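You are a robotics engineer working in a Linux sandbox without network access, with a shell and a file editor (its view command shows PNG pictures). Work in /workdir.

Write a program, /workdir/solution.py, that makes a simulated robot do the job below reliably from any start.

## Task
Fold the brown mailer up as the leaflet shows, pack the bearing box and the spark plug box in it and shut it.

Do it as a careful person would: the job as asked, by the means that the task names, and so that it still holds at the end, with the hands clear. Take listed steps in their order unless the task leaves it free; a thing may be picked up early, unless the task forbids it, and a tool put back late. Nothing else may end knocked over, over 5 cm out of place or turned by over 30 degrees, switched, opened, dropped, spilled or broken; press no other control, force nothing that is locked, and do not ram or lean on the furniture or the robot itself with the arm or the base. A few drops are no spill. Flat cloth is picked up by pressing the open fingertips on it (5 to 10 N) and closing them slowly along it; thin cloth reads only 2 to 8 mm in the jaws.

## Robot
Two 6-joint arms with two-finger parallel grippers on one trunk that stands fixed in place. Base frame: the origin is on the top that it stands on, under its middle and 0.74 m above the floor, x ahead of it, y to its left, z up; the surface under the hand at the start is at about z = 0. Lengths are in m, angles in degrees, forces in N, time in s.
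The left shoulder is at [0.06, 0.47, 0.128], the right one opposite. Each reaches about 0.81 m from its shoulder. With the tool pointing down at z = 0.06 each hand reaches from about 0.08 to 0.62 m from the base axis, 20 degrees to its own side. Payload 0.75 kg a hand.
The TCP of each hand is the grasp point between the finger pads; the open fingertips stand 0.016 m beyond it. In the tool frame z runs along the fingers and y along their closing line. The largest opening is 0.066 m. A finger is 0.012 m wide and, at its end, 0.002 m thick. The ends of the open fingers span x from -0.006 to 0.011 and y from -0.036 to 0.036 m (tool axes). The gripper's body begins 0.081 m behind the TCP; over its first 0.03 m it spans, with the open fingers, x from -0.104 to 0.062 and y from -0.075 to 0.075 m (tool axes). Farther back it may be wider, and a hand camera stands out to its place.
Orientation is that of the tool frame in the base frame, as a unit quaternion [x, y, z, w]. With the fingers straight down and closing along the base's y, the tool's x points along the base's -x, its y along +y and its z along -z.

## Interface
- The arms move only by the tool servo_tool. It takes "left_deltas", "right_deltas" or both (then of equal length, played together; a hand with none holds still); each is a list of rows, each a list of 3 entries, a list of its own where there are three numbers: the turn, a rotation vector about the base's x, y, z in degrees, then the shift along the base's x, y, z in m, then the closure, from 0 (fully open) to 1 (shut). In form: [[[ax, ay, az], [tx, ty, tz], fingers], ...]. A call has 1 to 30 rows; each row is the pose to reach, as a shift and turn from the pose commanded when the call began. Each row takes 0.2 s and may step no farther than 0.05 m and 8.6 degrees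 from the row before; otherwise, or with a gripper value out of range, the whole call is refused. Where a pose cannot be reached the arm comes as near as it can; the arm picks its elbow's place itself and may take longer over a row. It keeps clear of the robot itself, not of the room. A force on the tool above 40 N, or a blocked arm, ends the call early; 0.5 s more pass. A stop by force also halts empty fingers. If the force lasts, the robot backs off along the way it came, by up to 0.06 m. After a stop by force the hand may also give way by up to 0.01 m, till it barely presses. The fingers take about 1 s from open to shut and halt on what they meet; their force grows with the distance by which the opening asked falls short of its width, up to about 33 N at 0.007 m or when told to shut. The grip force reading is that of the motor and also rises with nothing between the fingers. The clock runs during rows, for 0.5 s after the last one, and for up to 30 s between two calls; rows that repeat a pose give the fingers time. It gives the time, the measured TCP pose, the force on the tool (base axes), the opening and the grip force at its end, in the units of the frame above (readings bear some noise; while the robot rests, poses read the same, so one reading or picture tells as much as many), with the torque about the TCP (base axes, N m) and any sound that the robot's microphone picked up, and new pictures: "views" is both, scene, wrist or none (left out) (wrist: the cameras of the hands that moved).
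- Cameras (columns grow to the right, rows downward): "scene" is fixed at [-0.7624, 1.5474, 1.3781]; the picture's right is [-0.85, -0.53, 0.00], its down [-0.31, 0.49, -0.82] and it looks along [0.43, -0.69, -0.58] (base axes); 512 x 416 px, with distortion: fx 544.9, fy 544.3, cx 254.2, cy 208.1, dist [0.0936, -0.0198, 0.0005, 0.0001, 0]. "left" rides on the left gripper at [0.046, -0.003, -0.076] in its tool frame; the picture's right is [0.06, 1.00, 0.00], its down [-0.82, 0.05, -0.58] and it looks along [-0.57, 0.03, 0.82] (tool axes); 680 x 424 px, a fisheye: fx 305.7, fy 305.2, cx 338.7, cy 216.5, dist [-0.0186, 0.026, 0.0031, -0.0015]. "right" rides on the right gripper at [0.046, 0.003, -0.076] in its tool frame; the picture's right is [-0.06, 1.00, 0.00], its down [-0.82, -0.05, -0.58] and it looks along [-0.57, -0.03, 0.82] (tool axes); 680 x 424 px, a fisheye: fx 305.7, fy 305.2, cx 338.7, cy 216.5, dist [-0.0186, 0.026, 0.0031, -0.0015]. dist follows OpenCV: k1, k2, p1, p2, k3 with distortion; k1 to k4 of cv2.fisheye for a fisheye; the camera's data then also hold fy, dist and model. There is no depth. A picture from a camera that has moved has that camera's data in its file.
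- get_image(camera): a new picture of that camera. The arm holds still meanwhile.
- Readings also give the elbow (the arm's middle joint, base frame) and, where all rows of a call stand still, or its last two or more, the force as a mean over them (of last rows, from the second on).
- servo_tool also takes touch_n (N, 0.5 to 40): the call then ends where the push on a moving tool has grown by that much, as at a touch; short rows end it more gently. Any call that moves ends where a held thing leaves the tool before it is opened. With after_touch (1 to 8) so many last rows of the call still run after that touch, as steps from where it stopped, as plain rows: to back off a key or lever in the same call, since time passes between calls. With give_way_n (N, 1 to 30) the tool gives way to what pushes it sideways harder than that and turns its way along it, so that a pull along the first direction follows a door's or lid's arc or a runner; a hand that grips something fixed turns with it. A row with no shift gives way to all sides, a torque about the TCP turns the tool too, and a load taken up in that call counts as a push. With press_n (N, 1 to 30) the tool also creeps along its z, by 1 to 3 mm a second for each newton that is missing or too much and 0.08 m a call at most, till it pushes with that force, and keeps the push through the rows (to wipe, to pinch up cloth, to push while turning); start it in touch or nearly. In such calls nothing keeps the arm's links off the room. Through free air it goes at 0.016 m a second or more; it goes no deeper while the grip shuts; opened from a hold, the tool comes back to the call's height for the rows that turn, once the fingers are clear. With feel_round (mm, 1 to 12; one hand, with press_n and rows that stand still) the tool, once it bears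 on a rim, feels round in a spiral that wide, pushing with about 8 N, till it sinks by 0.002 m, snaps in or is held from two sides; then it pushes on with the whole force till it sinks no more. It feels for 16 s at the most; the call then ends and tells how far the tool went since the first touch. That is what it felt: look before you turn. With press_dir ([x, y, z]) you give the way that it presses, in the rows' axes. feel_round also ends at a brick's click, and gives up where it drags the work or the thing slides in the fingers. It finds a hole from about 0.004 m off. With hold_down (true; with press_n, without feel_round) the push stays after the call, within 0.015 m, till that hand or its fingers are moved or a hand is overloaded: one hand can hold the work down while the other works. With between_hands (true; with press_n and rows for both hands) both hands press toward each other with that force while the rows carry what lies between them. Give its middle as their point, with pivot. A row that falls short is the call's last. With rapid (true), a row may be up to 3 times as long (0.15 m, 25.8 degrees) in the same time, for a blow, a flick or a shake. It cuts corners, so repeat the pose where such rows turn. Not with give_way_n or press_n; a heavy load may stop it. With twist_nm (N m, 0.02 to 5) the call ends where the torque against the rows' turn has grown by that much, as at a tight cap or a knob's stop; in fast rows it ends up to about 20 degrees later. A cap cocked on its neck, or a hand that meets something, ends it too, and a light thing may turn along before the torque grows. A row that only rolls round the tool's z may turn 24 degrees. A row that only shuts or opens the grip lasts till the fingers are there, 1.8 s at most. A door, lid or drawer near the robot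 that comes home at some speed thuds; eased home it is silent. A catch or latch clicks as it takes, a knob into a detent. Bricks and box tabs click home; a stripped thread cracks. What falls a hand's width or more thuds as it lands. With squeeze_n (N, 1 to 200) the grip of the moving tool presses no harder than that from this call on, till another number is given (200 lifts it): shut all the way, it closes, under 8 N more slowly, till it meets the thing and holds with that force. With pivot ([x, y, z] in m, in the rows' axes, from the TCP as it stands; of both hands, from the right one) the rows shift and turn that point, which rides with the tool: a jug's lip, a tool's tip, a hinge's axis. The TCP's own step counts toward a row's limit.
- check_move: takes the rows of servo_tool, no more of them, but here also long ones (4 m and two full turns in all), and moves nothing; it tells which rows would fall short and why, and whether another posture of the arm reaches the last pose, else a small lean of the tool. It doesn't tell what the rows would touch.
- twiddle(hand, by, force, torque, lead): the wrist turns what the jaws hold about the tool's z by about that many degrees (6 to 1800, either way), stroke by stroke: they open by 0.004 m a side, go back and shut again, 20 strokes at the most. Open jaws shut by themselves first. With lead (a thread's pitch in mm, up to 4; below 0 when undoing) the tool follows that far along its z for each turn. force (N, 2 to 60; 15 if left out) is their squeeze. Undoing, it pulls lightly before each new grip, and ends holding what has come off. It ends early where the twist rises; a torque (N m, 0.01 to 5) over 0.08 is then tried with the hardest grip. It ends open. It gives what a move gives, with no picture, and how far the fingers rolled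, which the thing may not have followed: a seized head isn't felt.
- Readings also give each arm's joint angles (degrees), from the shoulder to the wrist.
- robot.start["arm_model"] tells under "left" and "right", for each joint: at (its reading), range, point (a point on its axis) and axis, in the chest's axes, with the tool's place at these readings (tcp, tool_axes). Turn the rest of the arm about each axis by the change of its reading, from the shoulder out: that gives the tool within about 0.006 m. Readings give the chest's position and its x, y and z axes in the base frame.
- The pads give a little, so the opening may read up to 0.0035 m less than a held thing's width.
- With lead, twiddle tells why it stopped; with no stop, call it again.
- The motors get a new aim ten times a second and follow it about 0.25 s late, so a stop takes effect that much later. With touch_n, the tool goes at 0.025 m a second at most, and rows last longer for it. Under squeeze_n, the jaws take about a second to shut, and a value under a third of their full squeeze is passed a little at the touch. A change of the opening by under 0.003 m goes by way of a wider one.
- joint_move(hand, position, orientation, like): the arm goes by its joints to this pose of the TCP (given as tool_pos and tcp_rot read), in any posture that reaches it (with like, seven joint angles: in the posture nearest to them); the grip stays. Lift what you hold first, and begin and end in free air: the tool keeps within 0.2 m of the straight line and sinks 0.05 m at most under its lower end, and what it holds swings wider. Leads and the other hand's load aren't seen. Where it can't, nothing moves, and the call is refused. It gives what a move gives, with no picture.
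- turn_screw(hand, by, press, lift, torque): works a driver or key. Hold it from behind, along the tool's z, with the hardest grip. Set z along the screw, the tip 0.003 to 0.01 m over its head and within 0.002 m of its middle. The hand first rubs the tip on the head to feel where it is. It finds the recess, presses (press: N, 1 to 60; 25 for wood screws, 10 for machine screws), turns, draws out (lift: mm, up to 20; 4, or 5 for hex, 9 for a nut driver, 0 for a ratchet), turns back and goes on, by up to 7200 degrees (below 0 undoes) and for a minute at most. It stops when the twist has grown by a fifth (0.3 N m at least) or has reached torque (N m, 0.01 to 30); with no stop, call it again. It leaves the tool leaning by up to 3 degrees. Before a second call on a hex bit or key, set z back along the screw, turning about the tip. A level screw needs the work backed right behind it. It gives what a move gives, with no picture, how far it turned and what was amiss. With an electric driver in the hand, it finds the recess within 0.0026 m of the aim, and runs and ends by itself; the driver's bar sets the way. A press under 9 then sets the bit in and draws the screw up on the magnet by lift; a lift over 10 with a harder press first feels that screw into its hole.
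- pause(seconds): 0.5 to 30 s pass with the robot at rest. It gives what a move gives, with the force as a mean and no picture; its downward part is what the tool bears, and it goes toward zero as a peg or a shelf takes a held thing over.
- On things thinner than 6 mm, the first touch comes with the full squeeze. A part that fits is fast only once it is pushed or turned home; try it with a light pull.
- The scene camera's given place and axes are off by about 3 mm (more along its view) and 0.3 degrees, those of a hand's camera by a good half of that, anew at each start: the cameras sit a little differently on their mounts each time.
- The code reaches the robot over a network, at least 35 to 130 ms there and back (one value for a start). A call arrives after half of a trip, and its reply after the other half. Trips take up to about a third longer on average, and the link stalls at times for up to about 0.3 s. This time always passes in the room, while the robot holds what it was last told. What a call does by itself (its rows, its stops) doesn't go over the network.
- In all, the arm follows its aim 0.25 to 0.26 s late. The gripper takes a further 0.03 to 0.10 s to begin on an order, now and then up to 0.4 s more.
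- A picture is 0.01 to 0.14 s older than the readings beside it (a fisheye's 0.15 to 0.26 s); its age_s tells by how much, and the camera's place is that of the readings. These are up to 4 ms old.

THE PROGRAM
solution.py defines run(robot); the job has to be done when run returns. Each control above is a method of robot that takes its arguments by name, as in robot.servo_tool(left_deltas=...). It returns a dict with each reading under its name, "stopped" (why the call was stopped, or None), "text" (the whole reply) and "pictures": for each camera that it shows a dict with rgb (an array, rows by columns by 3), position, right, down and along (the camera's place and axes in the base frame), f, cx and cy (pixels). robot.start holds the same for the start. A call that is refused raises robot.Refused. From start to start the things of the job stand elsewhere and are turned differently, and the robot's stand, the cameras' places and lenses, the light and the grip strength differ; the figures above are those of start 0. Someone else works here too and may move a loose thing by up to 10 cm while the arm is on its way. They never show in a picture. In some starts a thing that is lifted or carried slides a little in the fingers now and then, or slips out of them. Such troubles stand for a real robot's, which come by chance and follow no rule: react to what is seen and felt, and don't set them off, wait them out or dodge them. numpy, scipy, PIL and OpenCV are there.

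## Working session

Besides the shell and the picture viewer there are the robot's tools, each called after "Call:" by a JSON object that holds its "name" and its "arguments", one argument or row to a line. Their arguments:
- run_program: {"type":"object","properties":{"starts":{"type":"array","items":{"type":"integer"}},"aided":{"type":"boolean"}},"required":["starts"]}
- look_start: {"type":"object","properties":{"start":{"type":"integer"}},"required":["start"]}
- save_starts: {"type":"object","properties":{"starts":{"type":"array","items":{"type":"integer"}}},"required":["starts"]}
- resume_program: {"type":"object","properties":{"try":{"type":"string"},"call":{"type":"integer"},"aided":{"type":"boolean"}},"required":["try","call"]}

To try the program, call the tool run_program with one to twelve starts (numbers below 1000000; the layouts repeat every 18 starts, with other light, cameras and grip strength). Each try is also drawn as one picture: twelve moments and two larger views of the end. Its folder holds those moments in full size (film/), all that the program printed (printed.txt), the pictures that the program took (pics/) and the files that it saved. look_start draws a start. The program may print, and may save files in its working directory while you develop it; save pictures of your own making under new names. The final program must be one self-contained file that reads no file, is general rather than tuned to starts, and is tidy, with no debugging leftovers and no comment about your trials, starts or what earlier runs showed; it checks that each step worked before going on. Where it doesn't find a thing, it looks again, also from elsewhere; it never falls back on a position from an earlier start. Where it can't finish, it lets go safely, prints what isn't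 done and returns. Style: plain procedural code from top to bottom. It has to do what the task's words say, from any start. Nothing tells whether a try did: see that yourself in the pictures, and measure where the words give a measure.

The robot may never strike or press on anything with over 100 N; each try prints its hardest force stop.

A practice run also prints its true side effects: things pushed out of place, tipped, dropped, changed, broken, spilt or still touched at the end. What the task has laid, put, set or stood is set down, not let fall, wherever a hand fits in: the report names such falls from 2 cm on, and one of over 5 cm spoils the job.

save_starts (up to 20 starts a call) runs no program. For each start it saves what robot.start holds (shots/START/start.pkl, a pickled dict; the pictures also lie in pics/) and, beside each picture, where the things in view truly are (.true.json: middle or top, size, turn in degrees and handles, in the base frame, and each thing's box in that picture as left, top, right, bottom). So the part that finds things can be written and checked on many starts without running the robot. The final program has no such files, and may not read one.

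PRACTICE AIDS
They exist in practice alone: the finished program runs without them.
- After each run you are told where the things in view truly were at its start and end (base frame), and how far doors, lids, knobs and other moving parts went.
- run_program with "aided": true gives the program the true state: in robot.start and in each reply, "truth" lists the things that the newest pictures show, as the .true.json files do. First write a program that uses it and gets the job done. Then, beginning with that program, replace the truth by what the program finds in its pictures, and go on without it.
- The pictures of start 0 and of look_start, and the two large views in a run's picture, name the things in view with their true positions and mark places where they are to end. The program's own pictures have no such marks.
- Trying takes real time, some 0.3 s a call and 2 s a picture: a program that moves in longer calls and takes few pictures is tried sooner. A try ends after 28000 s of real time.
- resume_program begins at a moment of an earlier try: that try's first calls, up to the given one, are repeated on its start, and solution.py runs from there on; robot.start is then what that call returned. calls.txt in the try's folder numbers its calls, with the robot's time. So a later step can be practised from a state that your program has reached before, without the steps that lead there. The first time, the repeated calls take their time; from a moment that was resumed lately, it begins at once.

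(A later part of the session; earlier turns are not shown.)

```bash
cd /workdir && cat src/30_sight.py src/32_mailer_sight.py
```

```text
# ---------------------------------------------------------------- pictures

FINGER_OUTLINE = np.array([(10.6, 46, 1), (9.1, 33, 16), (-1.2, 33, 16), (-7.4, 34.9, 1)]) / 1000    # an open fingertip
BENCH_COLOUR = np.array([0.85, 1.0, 0.95])     # its red, green and blue in white light


def project(picture, pose, points):
    """The pixels at which a hand's camera with this pose sees points."""
    x, y, z = np.moveaxis((points - pose[:3, 3]) @ pose[:3, :3], -1, 0)
    side = np.hypot(x, y) + 1e-12
    angle = np.minimum(np.arctan2(side, z), 1.6)
    scale = angle * np.polyval([*picture["dist"][::-1], 1], angle ** 2) / side
    return np.stack([picture["f"] * x * scale + picture["cx"], picture["fy"] * y * scale + picture["cy"]], axis=-1)


def blurred(image, width):
    return cv2.GaussianBlur(np.float32(image), (0, 0), width)


def balance_for(rgb):
    """The gains that take a camera's colour cast out of its pictures and make the green bench as bright as 100."""
    pixels = blurred(rgb, 2).reshape(-1, 3) + 4
    pixels = pixels[(pixels[:, 1] > 50) & (pixels[:, 1] > 0.92 * pixels[:, 2])]
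    red = pixels[:, 0] / pixels[:, 1]
    return 100 * BENCH_COLOUR / np.median(pixels[red < np.percentile(red, 3) * 1.06], axis=0)


def sort_pixels(picture):
    """Add to a picture its colours, and for each pixel a vote: 1 for card, 0 where the robot or a box is in the way, else -1."""
    colours = (blurred(picture["rgb"], 0.8) + 4) * np.float32(S[picture["camera"]]["balance"])
    red, green, blue = np.moveaxis(np.log(blurred(colours, 0.8)), -1, 0)
    red, yellow, light = red - green, green - blue, np.log(colours.mean(axis=2))
    card = (red + 0.5 * yellow > 0.15) & (red > 0.06 + 0.12 * yellow) & (red < yellow + 0.12) & (yellow < 0.65)
    hidden = np.uint8((light < np.log(68)) & (red > -0.1) & ~card)
    hidden = cv2.morphologyEx(cv2.medianBlur(hidden, 5), cv2.MORPH_OPEN, np.ones((5, 5)))
    ring = 0.052 * np.array([(np.cos(a), np.sin(a), 0) for a in np.arange(12) * np.pi / 6])
    for z in np.arange(0, 0.3, 0.03):          # the mast
        outline = project(picture, picture["pose"], np.vstack([ring + Z * z, ring + Z * (z + 0.03)]))
        cv2.fillConvexPoly(hidden, cv2.convexHull(np.int32(outline)), 1)
    for name in BOXES.keys() & S.keys():
        cv2.fillConvexPoly(hidden, np.int32(box_outline(name, S[name], picture, 0.005)), 1)
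    picture.update(colours=colours, light=light, red=colours[..., 0] - colours[..., 1],
                   votes=np.float32(np.where(card, 1, np.where(hidden, 0, -1))))
    return picture


def sample(image, pixels):
    return cv2.remap(image, np.float32(pixels), None, cv2.INTER_LINEAR)


def normals_of(pixels, ahead):
    along = ahead - pixels
    return along[:, ::-1] * (1, -1) / (np.linalg.norm(along, axis=1, keepdims=True) + 1e-9)


def across(image, pixels, normals, steps):
    """For each pixel, a row of the image's values along its normal."""
    return sample(image, pixels[:, None] + normals[:, None] * np.asarray(steps)[:, None])


def peaks(strength, steps):
    """For each row of strength, the step at which it peaks and the peak's height."""
    height = strength.max(axis=1)
    near = np.abs(np.arange(len(steps)) - strength.argmax(axis=1)[:, None]) < 5
    weight = near * np.maximum(strength - 0.5 * height[:, None], 0) + 1e-12
    return weight @ steps / weight.sum(axis=1), height


def fit(misses, begin, likely, spread, tolerance, rounds=3):
    """The values near begin that make misses(values) small, with little regard for those beyond the tolerance.
    spread tells how far each may well lie from its likely value."""
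    values, steps = np.array(begin, float), np.diag(spread)[spread > 0]
    first = misses(values)
    J = np.array([misses(values + 1e-3 * step) - first for step in steps]) / 1e-3
    for k in range(rounds):
        miss_now = misses(values) if k else first
        weighted = J / (1 + (miss_now / tolerance) ** 2)
        off = (values - likely)[spread > 0] / spread[spread > 0]
        values -= np.linalg.solve(weighted @ J.T + np.eye(len(J)), weighted @ miss_now + off) @ steps
    return values


def fit_mount(hand, pictures):
    """Correct the place of a hand's camera by where it sees the fingertips, which are dark in every picture."""
    brightest = blurred(np.max([picture["rgb"].mean(axis=2) for picture in pictures], axis=0), 0.7)
    outlines = (FINGER_OUTLINE, FINGER_OUTLINE[::-1] * (1, -1, 1))
    points, ahead = (np.concatenate([np.linspace(a + (b - a) * begin, a + (b - a) * (begin + 0.6), 10)
                                     for outline in outlines for a, b in zip(outline, outline[1:])]) for begin in (0.2, 0.21))
    shift = np.zeros(3)

    def seen(shift, points):
        return project(pictures[0], frame(p=shift) @ S[hand]["mount"], points)

    for reach in (16, 8, 3):
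        pixels, steps = seen(shift, points), np.arange(-reach, reach + 0.1, 0.5)
        normals = normals_of(pixels, seen(shift, ahead))
        inside, outside = (across(brightest, pixels, normals, steps + side) for side in (1, -1))
        found = pixels + normals * peaks(outside - inside, steps)[0][:, None]
        shift = fit(lambda shift: ((seen(shift, points) - found) * normals).sum(axis=1), shift, 0, np.full(3, 0.003), reach / 4)
    S[hand]["mount"] = frame(p=shift) @ S[hand]["mount"]


# ---------------------------------------------------------------- the mailer in pictures
# A guess is one array: the mailer's x, y and turn, its flaps' angles, and corrections to each picture's joint angles.

FLAPS = list(PANELS)[1:]
ANGLES = slice(3, 3 + len(FLAPS))


def list_edges():
    """Points along all outlines, each with its panel's number, the way out and the length that it stands for."""
    rows = []
    for number, (_, _, _, outline) in enumerate(PANELS.values()):
        outline = np.array(outline, float)
        sense = np.sign(cv2.contourArea(np.float32(outline), True))
        for a, b in zip(outline, np.roll(outline, -1, axis=0)):
            count = int(np.linalg.norm(b - a) / 7.01)
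            rows += [(number, *a + (b - a) * (k + 0.5) / count, *unit(b - a)[::-1] * (sense, -sense))
                     for k in range(count)]
    rows = np.array(rows)
    return rows[:, 0].astype(int), np.insert(rows[:, 1:3], 2, CARD / 2, axis=1), np.insert(rows[:, 3:], 2, 0, axis=1)


def draw_blank():
    """The flat blank at two dots a millimetre, each dot holding its panel's number."""
    chart = np.full((1200, 1200), 255, np.uint8)
    for number, (_, _, _, outline) in enumerate(PANELS.values()):
        cv2.fillPoly(chart, [np.int32(np.round(np.multiply(outline, 2) + 600))], number)
    return chart


EDGE_PANEL, EDGE_POINT, EDGE_OUT = list_edges()
CHART = draw_blank()
OUTLINES = [np.concatenate([np.linspace((*a, CARD / 2), (*b, CARD / 2), int(np.hypot(*np.subtract(a, b)) / 30) + 1, False)
                            for a, b in zip(outline, outline[1:] + outline[:1])]) for _, _, _, outline in PANELS.values()]


def guess_now(pictures):
    M = S["M"]
    return np.r_[M[:2, 3], np.arctan2(M[1, 0], M[0, 0]), [S["angles"][flap] for flap in FLAPS], np.zeros(6 * len(pictures))]


def lying_at(x, y, heading):
    return frame(turn(Z * heading), (x, y, 0))


def unfold_guess(pictures, guess):
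    """The panels' frames and the cameras' poses in the mailer's frame (mm)."""
    cameras = []
    for picture, correction in zip(pictures, guess[ANGLES.stop:].reshape(-1, 6)):
        arm = S[picture["camera"]]
        pose = forward(arm, picture["q"] + arm["offset"] + correction)[0] @ arm["mount"]
        cameras.append(inverse(lying_at(*guess[:3])) @ pose)
        cameras[-1][:3, 3] *= 1000
    return np.array(list(panel_frames(dict(zip(FLAPS, guess[ANGLES]))).values())), cameras


def moved_with(frames, points):
    return np.einsum("nij,nj->ni", frames[:, :3, :3], points) + frames[:, :3, 3]


def first_hit(frames, eye, points):
    """How far (mm) beyond each point the ray from the eye through it first meets card."""
    begin = np.einsum("kji,kj->ki", frames[:, :3, :3], eye - frames[:, :3, 3])[:, None]
    rays = (points - eye) @ frames[:, :3, :3]
    share = (np.array([0.3, CARD - 0.3])[:, None, None] - begin[..., 2]) / (rays[..., 2] + 1e-9)
    u, v = (np.clip(2 * (begin[..., k] + share * rays[..., k]) + 600.5, 0, 1199).astype(int) for k in (0, 1))
    hit = (CHART[v, u] == np.arange(len(frames))[:, None]) & (share > 0)
    return (np.where(hit, share, 9).min(axis=(0, 1)) - 1) * np.linalg.norm(points - eye, axis=1)


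def visible_edges(picture, frames, camera):
    """The edges that should show in a picture, where card ends or hides card that lies farther off."""
    T, eye = frames[EDGE_PANEL], camera[:3, 3]
    middle, out = moved_with(T, EDGE_POINT), np.einsum("nij,nj->ni", T[:, :3, :3], EDGE_OUT)
    along = np.cross(T[:, :3, 2], out)
    aside = np.cross(along, middle - eye)
    aside *= (np.sign((aside * out).sum(axis=1)) / np.linalg.norm(aside, axis=1))[:, None]
    flat = EDGE_POINT + np.outer(np.sign((aside * T[:, :3, 2]).sum(axis=1)), Z * CARD / 2)
    points = moved_with(T, flat)
    before, behind = first_hit(frames, eye, np.vstack([points - 0.7 * aside, points + 2.5 * aside])).reshape(2, -1)
    keep = (before > -9) & (behind > 9)
    pixels, ahead, beside = project(picture, camera, np.array([points, points + along, points + aside])[:, keep])
    normals = normals_of(pixels, ahead)
    normals *= np.sign(((beside - pixels) * normals).sum(axis=1))[:, None]
    return dict(panel=EDGE_PANEL[keep], flat=flat[keep], pixels=pixels, normals=normals, alone=behind[keep] > 300,
                length=7 * np.linalg.norm(ahead - pixels, axis=1))


def covered(picture, frames, camera):
    """The votes of the pixels that the mailer should cover."""
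    mask = np.zeros(picture["votes"].shape, np.uint8)
    pixels = project(picture, camera, np.concatenate([apply(T, outline) for T, outline in zip(frames, OUTLINES)]))
    for outline in np.split(np.int32(8 * pixels), np.cumsum([len(outline) for outline in OUTLINES])[:-1]):
        cv2.fillPoly(mask, [outline], 1, shift=3)
    return picture["votes"][mask > 0]


def shading_steps(picture, edges, steps):
    """How sharply the light changes, within card, at these steps across each edge."""
    lights, votes = ([across(picture[key], edges["pixels"], edges["normals"], steps + side * width) for side in (-1, 1)]
                     for key, width in (("light", 1.5), ("votes", 3)))
    return np.abs(lights[0] - lights[1]) * (np.minimum(*votes) > 0.5)


def merit(pictures, guess, with_edges):
    """How well a guess explains the pictures, in pixels."""
    frames, cameras = unfold_guess(pictures, guess)
    total = 0
    for picture, camera in zip(pictures, cameras):
        total += covered(picture, frames, camera).sum()
        if with_edges:
            edges = visible_edges(picture, frames, camera)
            sharp = shading_steps(picture, edges, np.array([-3, -1.5, 0, 1.5])).max(axis=1)
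            total += 8 * ((np.minimum(sharp / 0.2, 1) - 0.4) * (sharp > 0) * edges["length"] * ~edges["alone"]).sum()
    return total


def best_of(pictures, guess, changes, with_edges=False):
    return max((guess + change for change in changes), key=lambda guess: merit(pictures, guess, with_edges))


def climb(pictures, guess, ways, sizes):
    """Shift a guess along these ways, in ever smaller steps, while it covers more card."""
    best = merit(pictures, guess, False)
    for size in sizes:
        for way in [*ways] * 2:
            for step in (size * way, -size * way):
                while (better := merit(pictures, guess + step, False)) > best:
                    guess, best = guess + step, better
    return guess


def match_edges(picture, frames, camera, reach):
    """The visible edges with the pixels at which they are found, and the trust put in each."""
    edges, steps = visible_edges(picture, frames, camera), np.arange(-reach, reach + 0.1, 0.5)
    red, votes = ([across(picture[key], edges["pixels"], edges["normals"], steps + side * width) for side in (-1, 1)]
                  for key, width in (("red", 1), ("votes", 3.5)))
    ends = (red[0] - red[1]) / 20 * (votes[0] > 0.5) * (votes[1] < -0.5)
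    strength = np.where(edges["alone"][:, None], ends, shading_steps(picture, edges, steps) * 2)
    off, height = peaks(strength * np.exp(-0.5 * (steps / reach) ** 2), steps)
    edges.update(found=edges["pixels"] + edges["normals"] * off[:, None], off=off,
                 trust=(height > 0.2) * np.where(edges["alone"], 0.6, 0.2))
    return edges


def refine(pictures, guess, likely, spread, reaches):
    """Fit a guess to the edges found within each of these reaches (pixels) in turn."""
    def misses(guess):
        frames, cameras = unfold_guess(pictures, guess)
        return np.concatenate([
            ((project(picture, camera, moved_with(frames[edges["panel"]], edges["flat"])) - edges["found"])
             * edges["normals"]).sum(axis=1) * edges["trust"] for picture, camera, edges in zip(pictures, cameras, matches)])

    for reach in reaches:
        frames, cameras = unfold_guess(pictures, guess)
        matches = [match_edges(picture, frames, camera, reach) for picture, camera in zip(pictures, cameras)]
        guess = fit(misses, guess, likely, spread, reach / 8)
    return guess, matches


def placing_ways(guess):
    """Changes of a guess by a millimetre, or by as much turn about the blank's middle."""
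    ways = np.zeros((3, len(guess)))
    middle = turn(Z * guess[2]) @ MIDDLE
    ways[:, :3] = np.array([(1, 0, 0), (0, 1, 0), (6 * middle[1], -6 * middle[0], 6)]) / 1000
    return ways


def search_widely(pictures, guess, turns):
    """The best place for the mailer, from seeds all over the bench in front of the robot."""
    seeds = []
    for heading in guess[2] + np.radians(turns):
        places = [np.r_[np.subtract((x, y), (turn(Z * heading) @ MIDDLE)[:2]), heading, guess[3:]]
                  for x in np.arange(0.05, 0.4, 0.06) for y in np.arange(-0.18, 0.2, 0.06)]
        seed = best_of(pictures, 0, places)
        seeds.append(climb(pictures, seed, placing_ways(seed), (20, 8)))
    return best_of(pictures, 0, seeds)


def place_camera(picture):
    """Where the camera of a picture of the flat blank was, however far off its arm's readings are."""
    likely = guess_now([picture])
    spread = np.r_[np.zeros(ANGLES.stop), np.radians([3, 2, 2, 3, 3, 3])]
    guess = climb([picture], likely, np.diag(spread)[ANGLES.stop:], (0.6, 0.3, 0.15))
    guess, (edges,) = refine([picture], guess, likely, 3 * spread, (24, 16, 10, 6, 3, 3))
    picture["seen from"] = unfold_guess([picture], guess)[1][0]
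    return ((edges["trust"] > 0) & (np.abs(edges["off"]) < 1)).sum() > max(50, 0.8 * (edges["trust"] > 0).sum())


def locate_blank(pictures):
    S["M"] = lying_at(0, 0, 0)
    S["M"] = lying_at(*search_widely(pictures, guess_now(pictures), np.arange(0, 360, 30))[:3])
    return any(map(place_camera, pictures))


def fit_offsets(pictures):
    """Find how far each joint's reading is off, and where the blank lies, from pictures taken in different postures.
    Tell whether the pictures agree."""
    marks = np.array([(u, v, 0) for u in (-100, 100) for v in (-60, 140)])

    def misses(values):
        found = []
        for picture in pictures:
            arm, offset = S[picture["camera"]], values[3:].reshape(2, 6)[HANDS.index(picture["camera"])]
            camera = forward(arm, picture["q"] + offset)[0] @ arm["mount"]
            found.append(1000 * apply(inverse(camera) @ lying_at(*values[:3]), marks / 1000)
                         - apply(inverse(picture["seen from"]), marks))
        return np.ravel(found) / 2

    values = likely = np.r_[guess_now([])[:3], np.zeros(12)]
    for tolerance in (20, 5, 2):
        values = fit(misses, values, likely, np.r_[0.1, 0.1, 0.3, np.radians([1.2, 1, 1, 2.5, 2.5, 2.5] * 2)], tolerance)
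    if np.abs(misses(values)).max() > 2.5:
        return False
    S["M"] = lying_at(*values[:3])
    for hand, offset in zip(HANDS, values[3:].reshape(2, 6)):
        S[hand]["offset"] = offset
        S[hand]["goal"] = forward(S[hand], S[hand]["wanted"] + offset)[0]
    return True


def bending_way(guess, changes):
    way = np.zeros(len(guess))
    way[ANGLES] = [changes.get(flap, 0) for flap in FLAPS]
    return way


def scan_flaps(pictures, guess, flaps, changes, doubt):
    """Try these changes (degrees) on each flap in turn: with the flaps that hang on it, and with those turning back."""
    for flap in flaps:
        angle = guess[ANGLES][FLAPS.index(flap)]
        child = next((other for other in flaps if PANELS[other][0] == flap and "ear" not in other), None)
        for counter in (0, 1.5) if child else (0,):
            way = bending_way(guess, {flap: 1, child: -counter})
            tried = [change for change in changes if -20 * (PANELS[flap][0] != "base") - 1 < angle + change < 130]
            change = max(tried + [0], key=lambda change: merit(pictures, guess + change * way, True) - doubt * abs(change) ** 0.7)
            guess, angle = guess + change * way, angle + change
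    return guess


def fit_mailer(pictures, guess, moved):
    """Fit the mailer, starting from a guess. Keep the result and say so if it agrees with the pictures."""
    frames = unfold_guess([], guess)[0]
    tilted = [flap for flap, T in zip(FLAPS, frames[1:]) if T[2, 2] < 0.998]
    loose = [flap for flap in FLAPS if flap not in S["fast"] and (flap in tilted or flap in moved and "top" not in flap)]
    guess = scan_flaps(pictures, guess, [flap for flap in loose if flap in moved], np.arange(-96, 97, 6), 15)
    guess = climb(pictures, guess, placing_ways(guess), (4, 2))
    guess = scan_flaps(pictures, guess, loose, (-14, -8, -4, 4, 8, 14), 30)
    spread = np.r_[0.02, 0.02, 0.1, [6.0 * (flap in loose) for flap in FLAPS], np.full(6 * len(pictures), 0.004)]
    guess, matches = refine(pictures, guess, guess, spread, (10, 6, 4, 3))
    frames, cameras = unfold_guess(pictures, guess)
    votes = np.concatenate([covered(picture, frames, camera) for picture, camera in zip(pictures, cameras)])
    close = np.concatenate([np.abs(edges["off"][edges["alone"] & (edges["trust"] > 0)]) < 1.2 for edges in matches])
    S['fit']=(guess,(votes < 0).sum() / (votes > 0).sum(),close.sum(),len(close))
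    if (votes < 0).sum() > 0.07 * (votes > 0).sum() or close.sum() < max(50 * len(pictures), 0.8 * len(close)):
        return False
    S.update(M=lying_at(*guess[:3]), angles=dict(zip(FLAPS, guess[ANGLES])))
    return True


def follow_mailer(pictures, expected):
    guess = guess_now(pictures)
    hoped = bending_way(guess, {flap: angle - S["angles"][flap] for flap, angle in expected.items()})
    guess = climb(pictures, guess + hoped, placing_ways(guess), (8, 3))
    if hoped.any():
        guess = best_of(pictures, guess, np.outer(np.arange(-1, 0.35, 0.1), hoped), True)
    return fit_mailer(pictures, guess, expected)


def recover_mailer(pictures, expected):
    """Seek the mailer all over the bench."""
    guess = guess_now(pictures)
    hoped = bending_way(guess, {flap: angle - S["angles"][flap] for flap, angle in expected.items()})
    guess = best_of(pictures, 0, [search_widely(pictures, guess + share * hoped, np.arange(-60, 61, 30)) for share in (0, 1)])
    guess = scan_flaps(pictures, guess, [flap for flap in expected if flap not in S["fast"]], np.arange(-96, 97, 8), 40)
    return fit_mailer(pictures, climb(pictures, guess, placing_ways(guess), (8, 3)), expected)
```

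```bash
cd /workdir && cat src/33_box_sight.py src/35_look.py src/40_hands.py
```

```text
# ---------------------------------------------------------------- the two boxes in pictures

BOXES = {"bearing box": np.array([0.052, 0.052, 0.018]), "spark plug box": np.array([0.088, 0.024, 0.021])}


def box_corners(name, T, margin=0):
    corners = np.array([(x, y, z) for z in (0, 1) for x in (-0.5, 0.5) for y in (-0.5, 0.5)])
    return apply(T, corners * (BOXES[name] + np.multiply(margin, (2, 2, 1))))


def box_outline(name, T, picture, margin=0):
    return cv2.convexHull(np.float32(project(picture, picture["pose"], box_corners(name, T, margin))))


def patches_of(name, picture):
    """The outlines of what has this box's colour: blue for the bearing, yellow for the spark plug."""
    red, green, blue = np.moveaxis(np.log(picture["colours"]), -1, 0)
    if name == "bearing box":
        coloured = (blue - green > 0.16) & (blue - red > 0.3)
    else:
        coloured = (green - blue > 0.42 + red - green) & (np.abs(red - green - 0.07) < 0.18) & (green > np.log(35))
    patches = []
    for mask in (coloured, coloured | (green > np.log(170))):       # glare washes the colour out
        mask = cv2.morphologyEx(cv2.medianBlur(np.uint8(mask), 3), cv2.MORPH_CLOSE, np.ones((7, 7)))
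        for outline in cv2.findContours(mask, cv2.RETR_EXTERNAL, cv2.CHAIN_APPROX_SIMPLE)[0]:
            x, y, width, height = cv2.boundingRect(outline)
            if 350 < cv2.contourArea(outline) < 4 * coloured[y:y + height, x:x + width].sum():
                patches.append(cv2.convexHull(np.float32(outline)))
    return patches


def point_under(picture, pixel, height):
    """The point at this height that shows at a pixel."""
    lens = np.array([(picture["f"], 0, picture["cx"]), (0, picture["fy"], picture["cy"]), (0, 0, 1)])
    flat = cv2.fisheye.undistortPoints(np.reshape(pixel, (1, 1, 2)).astype(float), lens, np.array(picture["dist"]))
    ray = picture["pose"][:3, :3] @ [*flat.ravel(), 1]
    return picture["pose"][:3, 3] + ray * (height - picture["pose"][2, 3]) / min(ray[2], -1e-3)


def fit_box(name, picture, patch):
    """The pose at which a box looks most like a patch, and the share of their pixels that the two have in common."""
    def unlike(values):
        outline = box_outline(name, lying_at(*values * (0.001, 0.001, 0.03)), picture)
        common = cv2.intersectConvexConvex(outline, patch)[0]
        return -common / (cv2.contourArea(outline) + cv2.contourArea(patch) - common)

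    x, y, _ = 1000 * point_under(picture, cv2.minAreaRect(patch)[0], BOXES[name][2] / 2)
    if not (-150 < x < 480 and abs(y) < 580):
        return 0, None
    begin = min((np.array([x, y, heading]) for heading in range(0, 105, 5)), key=unlike)
    best = minimize(unlike, begin, method="Nelder-Mead",
                    options=dict(initial_simplex=begin + 3 * np.eye(4, 3), xatol=0.1, fatol=1e-3))
    return -best.fun, lying_at(*best.x * (0.001, 0.001, 0.03))


def find_box(name, pictures):
    """Note where a box lies if these pictures show all of it, and tell whether they do."""
    found = [(cv2.contourArea(patch), *fit_box(name, picture, patch))
             for picture in pictures for patch in patches_of(name, picture)]
    S['found']=found
    found = [option for option in found if option[1] > 0.8]
    if found:
        S[name] = max(found, key=lambda option: option[0] * option[1] ** 8)[2]
    return bool(found)


def shows_in_place(name, picture):
    """Whether a box's colour fills a good part of the place where it should be."""
    outline = box_outline(name, S[name], picture)
    return any(cv2.intersectConvexConvex(outline, patch)[0] > 0.4 * cv2.contourArea(outline) for patch in patches_of(name, picture))


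# ---------------------------------------------------------------- looking

EYE = (0.15, 0.23, 0.27)                       # for the left hand; the right one mirrors it
VIEWS = [(EYE, 0), ((0.27, 0.25, 0.3), 15), ((0.12, 0.2, 0.33), -20)]
CALIBRATION_EYES = [(EYE, 0), ((0.29, 0.21, 0.22), 25), ((0.2, 0.22, 0.17), -35), ((0.12, 0.2, 0.21), 40)]
BOX_VIEWS = [((0.13, 0.28, 0.3), (0.25, 0.3, 0)), ((0.22, 0.26, 0.3), (0.05, 0.28, 0)), (EYE, (0.25, 0.02, 0)),
             ((0.2, 0.38, 0.28), (0.3, 0.42, 0)), ((0.16, 0.2, 0.3), (0.02, 0.14, 0))]


def own_side(hand, point):
    return np.multiply(point, (1, -SIDE[hand], 1))


def viewing(hand, eye, target, roll=0):
    """The tool's pose when its camera looks from eye at target."""
    along = unit(target - eye)
    down = unit(Z - along * along[2])
    R = np.column_stack([np.cross(down, along), down, along]) @ turn(Z * np.radians(roll) * SIDE[hand])
    return frame(R, eye) @ inverse(S[hand]["mount"])


def take_pictures(eye, targets, roll=0):
    """A picture by each hand's camera, from this eye on its own side, toward its target."""
    poses = [viewing(hand, own_side(hand, eye), target, roll) for hand, target in zip(HANDS, targets)]
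    play({hand: route(hand, pose, OPEN_WIDTH) for hand, pose in zip(HANDS, poses)}, rest=1)
    return [photograph(hand) for hand in HANDS]


def photograph(hand):
    picture = S["robot"].get_image(camera=hand)["pictures"][hand]
    S[hand].setdefault("balance", balance_for(picture["rgb"]))
    return sort_pixels(dict(picture, camera=hand, q=S[hand]["q"], pose=where(hand) @ S[hand]["mount"]))


def look(expected=None, spot=(0, 10, 30)):
    """Measure where the mailer lies and how its flaps stand. Those in expected have just been moved to about these angles."""
    for eye, roll in VIEWS:
        pictures = take_pictures(eye, [apply(S["M"], np.divide(spot, 1000))] * 2, roll)
        if follow_mailer(pictures, expected or {}) or recover_mailer(pictures, expected or {}):
            return
    if not recover_mailer(pictures, dict(S["angles"])):
        raise Failed("the mailer is not seen in any shape that it should have")


def look_again():
    """Look, and doubt the flaps that were last worked on."""
    look({flap: S["angles"][flap] for flap in S["worked"]})


def calibrate():
    """Find the flat blank, and by it how far the arms' readings and the cameras' mounts are off."""
    for eye, roll in VIEWS * 2:
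        if not locate_blank(take_pictures(eye, [X * 0.16] * 2, roll)):
            continue
        pictures = []
        for eye, roll in CALIBRATION_EYES:
            pictures += take_pictures(eye, [apply(S["M"], MIDDLE)] * 2, roll)
        for number, hand in enumerate(HANDS):
            fit_mount(hand, pictures[number::2])
        pictures = list(filter(place_camera, pictures))
        if len(pictures) > 5 and fit_offsets(pictures):
            return
    raise Failed("find the flat mailer")


def find_boxes(names=BOXES):
    missing = list(names)
    for eye, target in BOX_VIEWS:
        pictures = take_pictures(eye, [own_side(hand, target) for hand in HANDS])
        missing = [name for name in missing if not find_box(name, pictures)]
        if not missing:
            return
    raise Failed("find the " + " and the ".join(missing))


def look_at_box(name, hand, set_down=False):
    picture = photograph(hand)
    if not (find_box(name, [picture]) or set_down and shows_in_place(name, picture)):
        find_boxes([name])


# ---------------------------------------------------------------- poses about the mailer (mm, degrees, its frame)

def other(hand):
    return HANDS[hand == "left"]


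def pointing(hand, out, back, camera):
    """A tool pointing down whose body leans to the hand's own side and to the back.
    Its camera stands at a bearing from that side toward the back."""
    s, bearing = SIDE[hand], np.radians(camera)
    along = [-s * np.tan(np.radians(out)), -np.tan(np.radians(back)), -1]
    return tool_pose(np.zeros(3), along, np.array([s * np.cos(bearing), np.sin(bearing), 0]))[:3, :3]


def facing(out, lean, camera, pitch=0):
    """A tool pointing down whose fingers close along out. It leans toward out and pitches away from its camera."""
    across = np.cross(Z, out)
    R = tool_pose(np.zeros(3), -out * np.tan(np.radians(lean)) - Z, across * np.sign(across @ camera))[:3, :3]
    return R @ turn(Y * np.radians(pitch))


def tip_at(point, R, toward=-Z, opening=0.0, base=None):
    """The pose whose fingertips reach just to this point in the direction toward."""
    half = np.array([5.75, opening * 500 + 2, 0])
    middle = np.asarray(point, float) - toward * (np.abs(toward @ R) @ half)
    return (S["M"] if base is None else base) @ frame(R, (middle - R @ [2.75, 0, 1000 * TIP]) / 1000)


def finger_at(point, R, side, opening):
    """The pose that has the end of the finger on this side at the point."""
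    end = [2.75, np.sign(side @ R[:, 1]) * (opening * 500 + 1), 1000 * TIP]
    return S["M"] @ frame(R, (np.asarray(point, float) - R @ end) / 1000)


def backed(pose, by):
    return pose @ frame(p=-Z * by / 1000)


def above(hand, pose, height):
    """This far (mm) back from a pose, and not so near the arm's own foot that the elbow must lean back."""
    pose = backed(pose, height)
    away = (pose[:3, 3] - S[hand]["points"][0]) * (1, 1, 0)
    return frame(p=unit(away) * max(0, 0.19 - np.linalg.norm(away)) * height / 100) @ pose


def raised(pose, by):
    return frame(p=Z * by / 1000) @ pose


def pushing(pose, force):
    """A stop at which the fingertips exert this force (N)."""
    return pose, S["M"][:3, :3] @ force


def flap_frame(flap, changes):
    """Where a flap lies when these angles differ from those last seen."""
    return panel_frames({**S["angles"], **changes})[flap]


def side_angles(hand, outer, top, inner):
    return {hand + " outer wall": outer, hand + " wall top": top, hand + " inner wall": inner}


def push_stop(flap, spot, changes, R, force, off=0):
    """The stop at which the shut fingertips push on a spot of a flap's outer face, or stand off it."""
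    T = flap_frame(flap, changes)
    return pushing(tip_at(apply(T, [*spot, -off]), R, T[:3, 2]), T[:3, 2] * force)


def finger_stop(flap, spot, changes, R, side, opening, force, off=0):
    """The stop at which one of the open fingers pushes on a spot of a flap's outer face, or stands off it."""
    T = flap_frame(flap, changes)
    return (*pushing(finger_at(apply(T, [*spot, -off]), R, side, opening), T[:3, 2] * force), opening)


def hook_stop(flap, edge, out, changes, R, force, depth=18):
    """The stop at which a finger reaches so deep under a flap's edge: on its pad, or with its end on the face."""
    T = flap_frame(flap, changes)
    way = R[:, 2] if R[:, 2] @ T[:3, 2] < 0 else T[:3, :3] @ -out
    opening = np.interp(T[2, 2], (0.3, 0.7), (0.03, 0.064))
    return (*pushing(finger_at(apply(T, [*edge, 0]) + way * depth, R, out, opening), T[:3, 2] * force), opening)


def wall_stop(hand, v, z, pitch, force=0, lean=0, opening=0.0095, u=94.8):
    """The stop at which the fingers straddle a side wall, the outer one at u, and press downward."""
    s = SIDE[hand]
    return pushing(finger_at((s * u, v, z), facing(s * X, lean, Y, pitch), s * X, opening), -Z * force)


def flap_grasp(hand, flap, spot, changes, slant):
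    """The pose that has a flap of the lid between the fingers, which point toward the lid's crease and inward."""
    s, slant, T = SIDE[hand], np.radians(slant), flap_frame(flap, changes)
    R = T[:3, :3] @ tool_pose(np.zeros(3), [-s * np.sin(slant), -np.cos(slant), 0], s * X)[:3, :3]
    return S["M"] @ frame(R, (apply(T, [*spot, CARD / 2]) - R @ [2.75, 0, 1000 * TIP]) / 1000)


# ---------------------------------------------------------------- holding the mailer and letting go

def hold_down(hand, point, R, force=18, opening=0.0):
    pose = tip_at(point, R, opening=opening)
    travel(hand, backed(pose, 100), opening)
    move(hand, backed(pose, 10), step=0.015)
    settle(hand)
    move(hand, pose, pushing(pose, -Z * force), step=0.003)


def hold_base(hand):
    hold_down(hand, (27 * SIDE[hand], 2, CARD), pointing(hand, 19, -18, 98))


def hold_flat_side(hand):
    hold_down(hand, (150 * SIDE[hand], 0, CARD), pointing(hand, 44, 0, 0), opening=0.064)


def let_go(hand, by=100):
    pose = S[hand]["goal"]
    play({hand: fill(hand, [pose, raised(pose, 8)], 0.004)})
    move(hand, backed(raised(pose, 8), by), step=0.02)


def hold_wall(hand):
    """Pinch this hand's finished side wall and press it on the bench."""
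    pose = wall_stop(hand, -25, 44, 16)[0]
    travel(hand, raised(pose, 76), 0.04)
    move(hand, pose, step=0.012)
    settle(hand)
    move(hand, pose, opening=0.0, rest=4)
    move(hand, pushing(pose, -Z * 10), step=0.003)


def release_wall(hand):
    pose = S[hand]["goal"]
    move(hand, pose)
    move(hand, pose, opening=0.035, rest=4)
    move(hand, raised(pose, 75), step=0.015)


def step_away(hand, way, by):
    move(hand, frame(p=S["M"][:3, :3] @ unit(way) * by / 1000) @ S[hand]["goal"], step=0.008)


def withdraw():
    """Slacken both hands, part their fingers and draw them back out of the work."""
    for hand in HANDS:
        start_afresh(hand)
    for hand in HANDS:
        for way in (partial(above, hand), raised):
            pose = raised(S[hand]["goal"], 4)
            try:
                move(hand, pose, step=0.002, opening=S[hand]["opening"])
                move(hand, pose, opening=min(max(S[hand]["opening"] + 0.01, 0.025), OPEN_WIDTH), rest=3)
                move(hand, way(pose, 110 if pose[2, 3] < 0.16 else 50 * (pose[2, 3] < 0.22)), step=0.012)
                break
            except Failed as trouble:
                print("drawing back:", trouble)
```

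```bash
cd /workdir && sed -n 1,340p src/50_job.py
```

```text
# ---------------------------------------------------------------- moving the blank

SPOTS = [("inner wall", 175, 0), ("inner wall", 205, 0), ("back ear", 118, 85), ("front ear", 118, -85),
         ("lid wing", 108, 180), ("tuck flap", 40, 258), ("front wall", 45, -92)]


def flat_spots():
    """Spots (m) to press on, where card still lies on the bench."""
    frames = panel_frames(S["angles"])
    spots = np.array([apply(frames[flap if flap in frames else f"{hand} {flap}"], (u * SIDE[hand], v, 0))
                      for flap, u, v in SPOTS for hand in HANDS])
    return spots[spots[:, 2] < 8] * (0.001, 0.001, 0)


def facing_away(x, y):
    """The mailer at this place with its lid away from the robot."""
    return frame(turn(-Z * np.pi / 2), (x, y, 0))


def off_by(goal):
    return (np.linalg.norm(apply(goal, MIDDLE) - apply(S["M"], MIDDLE)),
            turn_vector(goal[:3, :3] @ S["M"][:3, :3].T)[2])


def may_press(hand, points):
    """Whether a hand can press at these points, clear of the mast, its own foot and the other arm."""
    x, y = points[:, 0], -SIDE[hand] * points[:, 1]
    return ((y > np.interp(x, (0.17, 0.22), (0.085, -0.07))) & (-0.02 < x) & (x < 0.33)
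            & (np.hypot(x, y) > 0.135) & (np.hypot(x - 0.06, y - 0.47) > 0.235))


def slide_blank(goal):
    """One stroke toward goal, with a fingertip of each hand pressed on the blank."""
    distance, angle = off_by(goal)
    steps = [(t, 0) for t in np.linspace(0, 1, int(distance / 0.008) + 2)]
    steps += [(1, t) for t in np.linspace(0, 1, int(abs(angle) / 0.04) + 2)]
    begin, end = apply(S["M"], MIDDLE), apply(goal, MIDDLE)
    way = []
    for shift, swing in steps:
        R = turn(Z * angle * swing * 1.05) @ S["M"][:3, :3]
        way.append(frame(R, begin + (end - begin) * shift * 1.05 - R @ MIDDLE))
    options = []
    for left, right in permutations(np.array([apply(T, flat_spots()) for T in way]).swapaxes(0, 1), 2):
        fine = may_press("left", left) & may_press("right", right) & (left[:, 1] - right[:, 1] > 0.16)
        options.append(([*fine, False].index(False), -abs(np.linalg.norm(left[0] - right[0]) - 0.34), left, right))
    count, _, *tracks = max(options, key=lambda option: option[:2], default=(0, 0))
    if count < 2:
        raise Failed("the blank lies where the hands cannot move it")
    tracks = dict(zip(HANDS, tracks))

    def over(hand, k, height):
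        return tip_at(Z * height, pointing(hand, 12, 0, 100), base=frame(goal[:3, :3], tracks[hand][k]))

    def go(rows, height, step, force=0):
        play({hand: fill(hand, [(over(hand, k, height), -Z * force) for k in rows], step) for hand in HANDS})

    play({hand: route(hand, over(hand, 0, 60), 0.0) for hand in HANDS})
    go([0], 11, 0.012)
    go([0], CARD, 0.003, 6)
    go(range(count), CARD, 0.02, 6)
    go([count - 1], 15, 0.004)
    go([count - 1], 60, 0.02)
    S["M"] = way[count - 1]
    look()


def place(x, y):
    goal = facing_away(x, y)
    for _ in range(9):
        distance, angle = off_by(goal)
        if distance < 0.015 and abs(angle) < np.radians(5):
            return
        slide_blank(goal)
    raise Failed("the blank does not come to its place")


def put_back(goal):
    """Should the mailer have been shifted, draw it back by a finished side wall."""
    distance, angle = off_by(goal)
    if distance > 0.022 or abs(angle) > np.radians(6):
        hand = max(filter(locked, HANDS), key=lambda hand: abs(apply(S["M"], X * SIDE[hand] * 0.09)[1]))
        hold_wall(hand)
        pose = S[hand]["goal"]
        move(hand, pose, goal @ inverse(S["M"]) @ pose, step=0.006)
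        S["M"] = goal
        release_wall(hand)
        look()


# ---------------------------------------------------------------- front and back walls, ears

def lies_flat(flap, edge):
    return apply(flap_frame(flap, {}), [*edge, 0])[2] < 18


def lay_finger(hand, flap, edge, out, R):
    """Lay a finger beside a flap's edge, lower than that or on the bench. Gives the pose in which it is under the edge."""
    point = apply(flap_frame(flap, {}), [*edge, 0])
    point[2] = max(point[2] - 20, 4)

    def at(beyond, up=0):
        return finger_at(point + out * beyond + Z * up, R, out, 0.064)

    travel(hand, at(20, 66), 0.064)
    move(hand, at(20, 6), step=0.012)
    settle(hand)
    move(hand, at(14), step=0.005)
    return at(-18)


def prise_lid(edge, out):
    """Push a finger against the flat lid's cut edge and bend the lid up by friction."""
    def at(bend, beyond, across=0, along=0):
        T = panel_frames({"back wall": bend})["back wall"]
        pose = finger_at(apply(T, [*edge, 0] + out * (beyond + 1)), facing(out, 5 - bend / 3, X), out, 0.06)
        return pushing(pose, T[:3, :3] @ (Z * across - out * along))

    travel("right", raised(at(0, 7)[0], 70), 0.06)
    move("right", raised(at(0, 7)[0], 7), step=0.012)
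    settle("right")
    move("right", at(0, 7, -2), at(0, 0, -2, 2), at(0, 0, -2, 12), step=0.002)
    move("right", *[at(bend, 0, 2, 12) for bend in (7, 15, 25, 35, 45)], at(45, 0), at(45, 20), step=0.006)


def start_back_wall():
    """Lift the lid by a corner, so that the blank can go farther out without meeting anything."""
    place(0.11, 0.05)
    hold_down("left", (8, 13, CARD), pointing("left", 19, -27, -88), 15)
    edge, out = (98, 216.5), unit([0.33, 0.944, 0])
    R, spot = facing(out, 40, X), np.add(edge, -24 * out[:2])

    def at(wall, lid, force):
        return finger_stop("lid", spot, {"back wall": wall, "lid": lid}, R, out, 0.064, force)

    if lies_flat("lid", edge):
        prise_lid(edge, out)
    move("right", lay_finger("right", "lid", edge, out, R), step=0.005)
    move("right", *[at(wall, 17, 3) for wall in (0, 15, 30, 45, 60, 70) if wall > S["angles"]["back wall"] - 10], step=0.006)
    wait(5)
    move("right", at(50, 13, 1), at(30, 9, 0), step=0.008)
    step_away("right", out - 0.3 * Z, 40)
    move("right", raised(S["right"]["goal"], 60))
    let_go("left")
    look({"back wall": 30, "lid": 8})


def raise_front_wall():
    """Pressing the back wall down tips the blank like a seesaw, so that a finger gets under the front wall."""
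    place(0.21, 0.05)
    edge, R = (-65, -119.5), facing(-Y, 38, X)

    def on_back_wall(change):
        T = flap_frame("back wall", {"back wall": S["angles"]["back wall"] + change})
        return tip_at(apply(T, [27, 105, CARD]), pointing("right", 19, -18, 98), -T[:3, 2])

    def at(wall, force):
        return hook_stop("front wall", edge, -Y, {"front wall": wall}, R, force)

    under = lay_finger("left", "front wall", edge, -Y, R)
    tipped = lies_flat("front wall", edge)
    if tipped:
        travel("right", backed(on_back_wall(14), 70), 0.0)
        move("right", on_back_wall(14), step=0.012)
        settle("right")
        move("right", *map(on_back_wall, (0, -10, -20)), step=0.004)
    move("left", under, step=0.005)
    if tipped:
        move("right", *map(on_back_wall, (-10, 0, 14)), backed(on_back_wall(14), 30), step=0.005)
    hold_down("right", (-26, 21, CARD), pointing("right", 22, 20, 96))
    move("left", *[at(wall, 8) for wall in (40, 65, 90, 120, 150) if wall > S["angles"]["front wall"]], step=0.005)
    wait(12)
    move("left", at(120, 4), at(90, 0), at(65, 0), step=0.008)
    move("left", backed(S["left"]["goal"], 70))
    let_go("right")
    look({"front wall": 84})


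def raise_back_wall():
    place(0.21, 0.07)
    hold_flat_side("right")
    upright, slanted = pointing("left", 20, 28, 86), pointing("left", 12, 32, 86)

    def drag(wall, lid, force, behind=8):
        T = flap_frame("lid", {"back wall": wall, "lid": lid})
        way = upright[:, 2] if upright[:, 2] @ T[:3, 2] < 0 else T[:3, :3] @ unit([0.33, -0.944, 0])
        return pushing(tip_at(apply(T, [-104, 215, 0]) + way * 20 + Y * behind, upright, -Y), -Y * force)

    def on_lid(wall, lid, spot, R, force):
        return push_stop("lid", spot, {"back wall": wall, "lid": lid}, R, force)

    def on_wall(wall, force):
        return push_stop("back wall", (0, 110), {"back wall": wall}, slanted, force)

    wall, lid = S["angles"]["back wall"], S["angles"]["lid"]
    begin = drag(wall, lid, 0, 20)
    travel("left", backed(begin[0], 50), 0.0)
    move("left", begin, step=0.01)
    move("left", drag(wall + 2, lid + 8, 2), drag(max(wall + 4, 55), 26, 2), on_lid(80, 26, (-85, 190), upright, 2),
         on_lid(95, 18, (-50, 140), slanted, 3), on_wall(105, 5), on_wall(125, 5), on_wall(150, 7), step=0.007)
    wait(12)
    move("left", on_wall(130, 4), on_wall(110, 2), on_wall(90, 0), on_wall(70, 0), step=0.008)
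    move("left", backed(S["left"]["goal"], 70))
    step_away("left", [-1, 0, 0.4], 170)
    let_go("right")
    look({"back wall": 86, "lid": 13})


def fold_ear(hand, end):
    place(0.25, 0)
    s, ear, wall = SIDE[hand], f"{hand} {end} ear", end + " wall"
    hold_base(other(hand))
    first, last = np.array(((52, 20, 89), (53, -24, 89)) if end == "back" else ((52, -15, 120), (48, 15, 80)))
    begin, spot = S["angles"][ear], (127 * s, 74 if end == "back" else -74)

    def at(angle, force, off=0):
        R = pointing(hand, *first + (last - first) * np.clip((angle + 7) / 160, 0, 1))
        standing = np.interp(angle - begin, (0, 35), (S["angles"][wall], 85))
        return push_stop(ear, spot, {ear: angle, wall: standing}, R, force, off)

    travel(hand, backed(at(begin, 0, 14)[0], 70), 0.0)
    move(hand, at(begin, 0, 14), step=0.012)
    move(hand, *[at(angle, 3) for angle in np.linspace(begin + 7, 151, 11)], step=0.006)
    wait(5)
    move(hand, at(130, 1.5), at(110, 0), at(90, 0), at(72, 0), step=0.008)
    move(hand, backed(S[hand]["goal"], 80))
    let_go(other(hand))
    look({ear: 87, wall: 73})


def erect_front_wall(hand):
    """Folding the ears presses a wall outward: stand it up again."""
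    hold_base(other(hand))
    poses = [push_stop("front wall", (75 * SIDE[hand], -100), {"front wall": angle}, pointing(hand, 12, -32, -80), 0)[0]
             for angle in np.linspace(min(S["angles"]["front wall"], 75) - 20, 93, 4)]
    travel(hand, backed(poses[0], 70), 0.0)
    move(hand, poses[0], step=0.012)
    move(hand, *poses[1:-1], pushing(poses[-1], Y * 3), step=0.005, rest=15)
    move(hand, *poses[::-1], step=0.008)
    travel(hand, backed(poses[0], 70))
    let_go(other(hand))
    look({"front wall": 86})


def erect_back_wall(hand):
    """Take the lid by its foot to stand the wall up, and lean it back so that its wings are out of the sides' way."""
    hold_base(other(hand))

    def at(wall, lid):
        return flap_grasp(hand, "lid", (71 * SIDE[hand], 137), {"back wall": wall, "lid": lid}, 68)

    begin = at(S["angles"]["back wall"], S["angles"]["lid"])
    travel(hand, backed(begin, 105), 0.04)
    move(hand, begin, step=0.012)
    settle(hand)
    move(hand, begin, opening=0.001, rest=4)
    move(hand, pushing(at(93, -15), -Y * 4), step=0.003, rest=12)
    move(hand, at(89, -9), step=0.004, opening=0.008)
    move(hand, at(89, -9), opening=0.04, rest=3)
    move(hand, backed(at(89, -9), 105), step=0.015)
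    let_go(other(hand))
    look({"back wall": 87, "lid": -6})


# ---------------------------------------------------------------- side walls

def locked(hand):
    return hand + " outer wall" in S["fast"]


def hold_for_side(holder):
    if locked(holder):
        hold_wall(holder)
    else:
        hold_base(holder)


def release_for_side(holder):
    if locked(holder):
        release_wall(holder)
    else:
        let_go(holder)


def raise_side(hand):
    """The other hand takes the front wall and tilts the mailer back, so that a finger gets under the side."""
    s, flap, holder = SIDE[hand], hand + " inner wall", other(hand)
    edge, R = (227 * s, -30), facing(s * X, 38, -Y, 5)
    if lies_flat(flap, edge) and not locked(holder):
        place(0.25, 0)
    tilt = S["M"] @ hinge(X, Y * 0.0565, np.radians(-16)) @ inverse(S["M"])

    def on_front_wall(angle):
        return flap_grasp(holder, "front wall", (-22 * s, -92), {"front wall": angle}, 165)

    def at(outer, depth, force):
        return hook_stop(flap, edge, s * X, side_angles(hand, outer, 0.13 * outer, 0.13 * outer), R, force, depth)

    begin, upright = on_front_wall(S["angles"]["front wall"]), on_front_wall(90)
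    travel(holder, backed(begin, 80), 0.04)
    move(holder, begin, step=0.012)
    settle(holder)
    move(holder, begin, opening=0.0, rest=4)
    under = lay_finger(hand, flap, edge, s * X, R)
    if lies_flat(flap, edge):
        move(holder, upright, tilt @ upright, step=0.005)
    move(hand, under, step=0.005)
    move(holder, upright, pushing(upright, -Z * 10), step=0.004)
    for stop in (at(20, 22, 2), at(35, 24, 3), at(55, 26, 3), at(72, 30, 3), at(88, 34, 3)):
        move(hand, stop, step=0.006)
    wait(4)
    move(hand, at(72, 30, 1), at(55, 24, 0), at(38, 20, 0), step=0.008)
    move(hand, backed(S[hand]["goal"], 50), raised(backed(S[hand]["goal"], 80), 30), step=0.015)
    release_wall(holder)
    look({**side_angles(hand, 49, 2, 2), "front wall": 84})


def roll_side(hand):
    """With the inner of the open fingers, stand the side up and roll it over the ears."""
    s, flap = SIDE[hand], hand + " inner wall"

    def at(u, z, lean, pitch, force):
        return pushing(finger_at((s * u, -15, z), facing(s * X, lean, Y, pitch), -s * X, 0.04), -s * X * force)

    def on(top, inner, depth, force):
        return finger_stop(flap, (s * (163.2 + depth), -15), side_angles(hand, 90, top, inner),
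                           facing(s * X, 15, Y, 12), -s * X, 0.04, force, 1)

    travel(hand, at(200, 120, 0, 0, 0)[0], 0.04)
    move(hand, at(200, 80, 0, 0, 0), at(150, 82, 5, 5, 2), at(105, 85, 12, 10, 3), step=0.008)
    for stop in (on(10, 30, 17, 6), on(20, 35, 17, 12), on(40, 35, 17, 13), on(65, 35, 17, 13), on(92, 35, 17, 13)):
        move(hand, stop, step=0.003)
    wait(3)
    move(hand, on(88, 42, 30, 7), on(88, 50, 38, 6), step=0.003)
    move(hand, (*wall_stop(hand, -15, 25, 12, 0, 15, 0.033, 96), 0.033), step=0.003, rest=2)


def pinch_side(hand):
    """Shut the fingers low on the doubled wall, which draws its inner half upright."""
```

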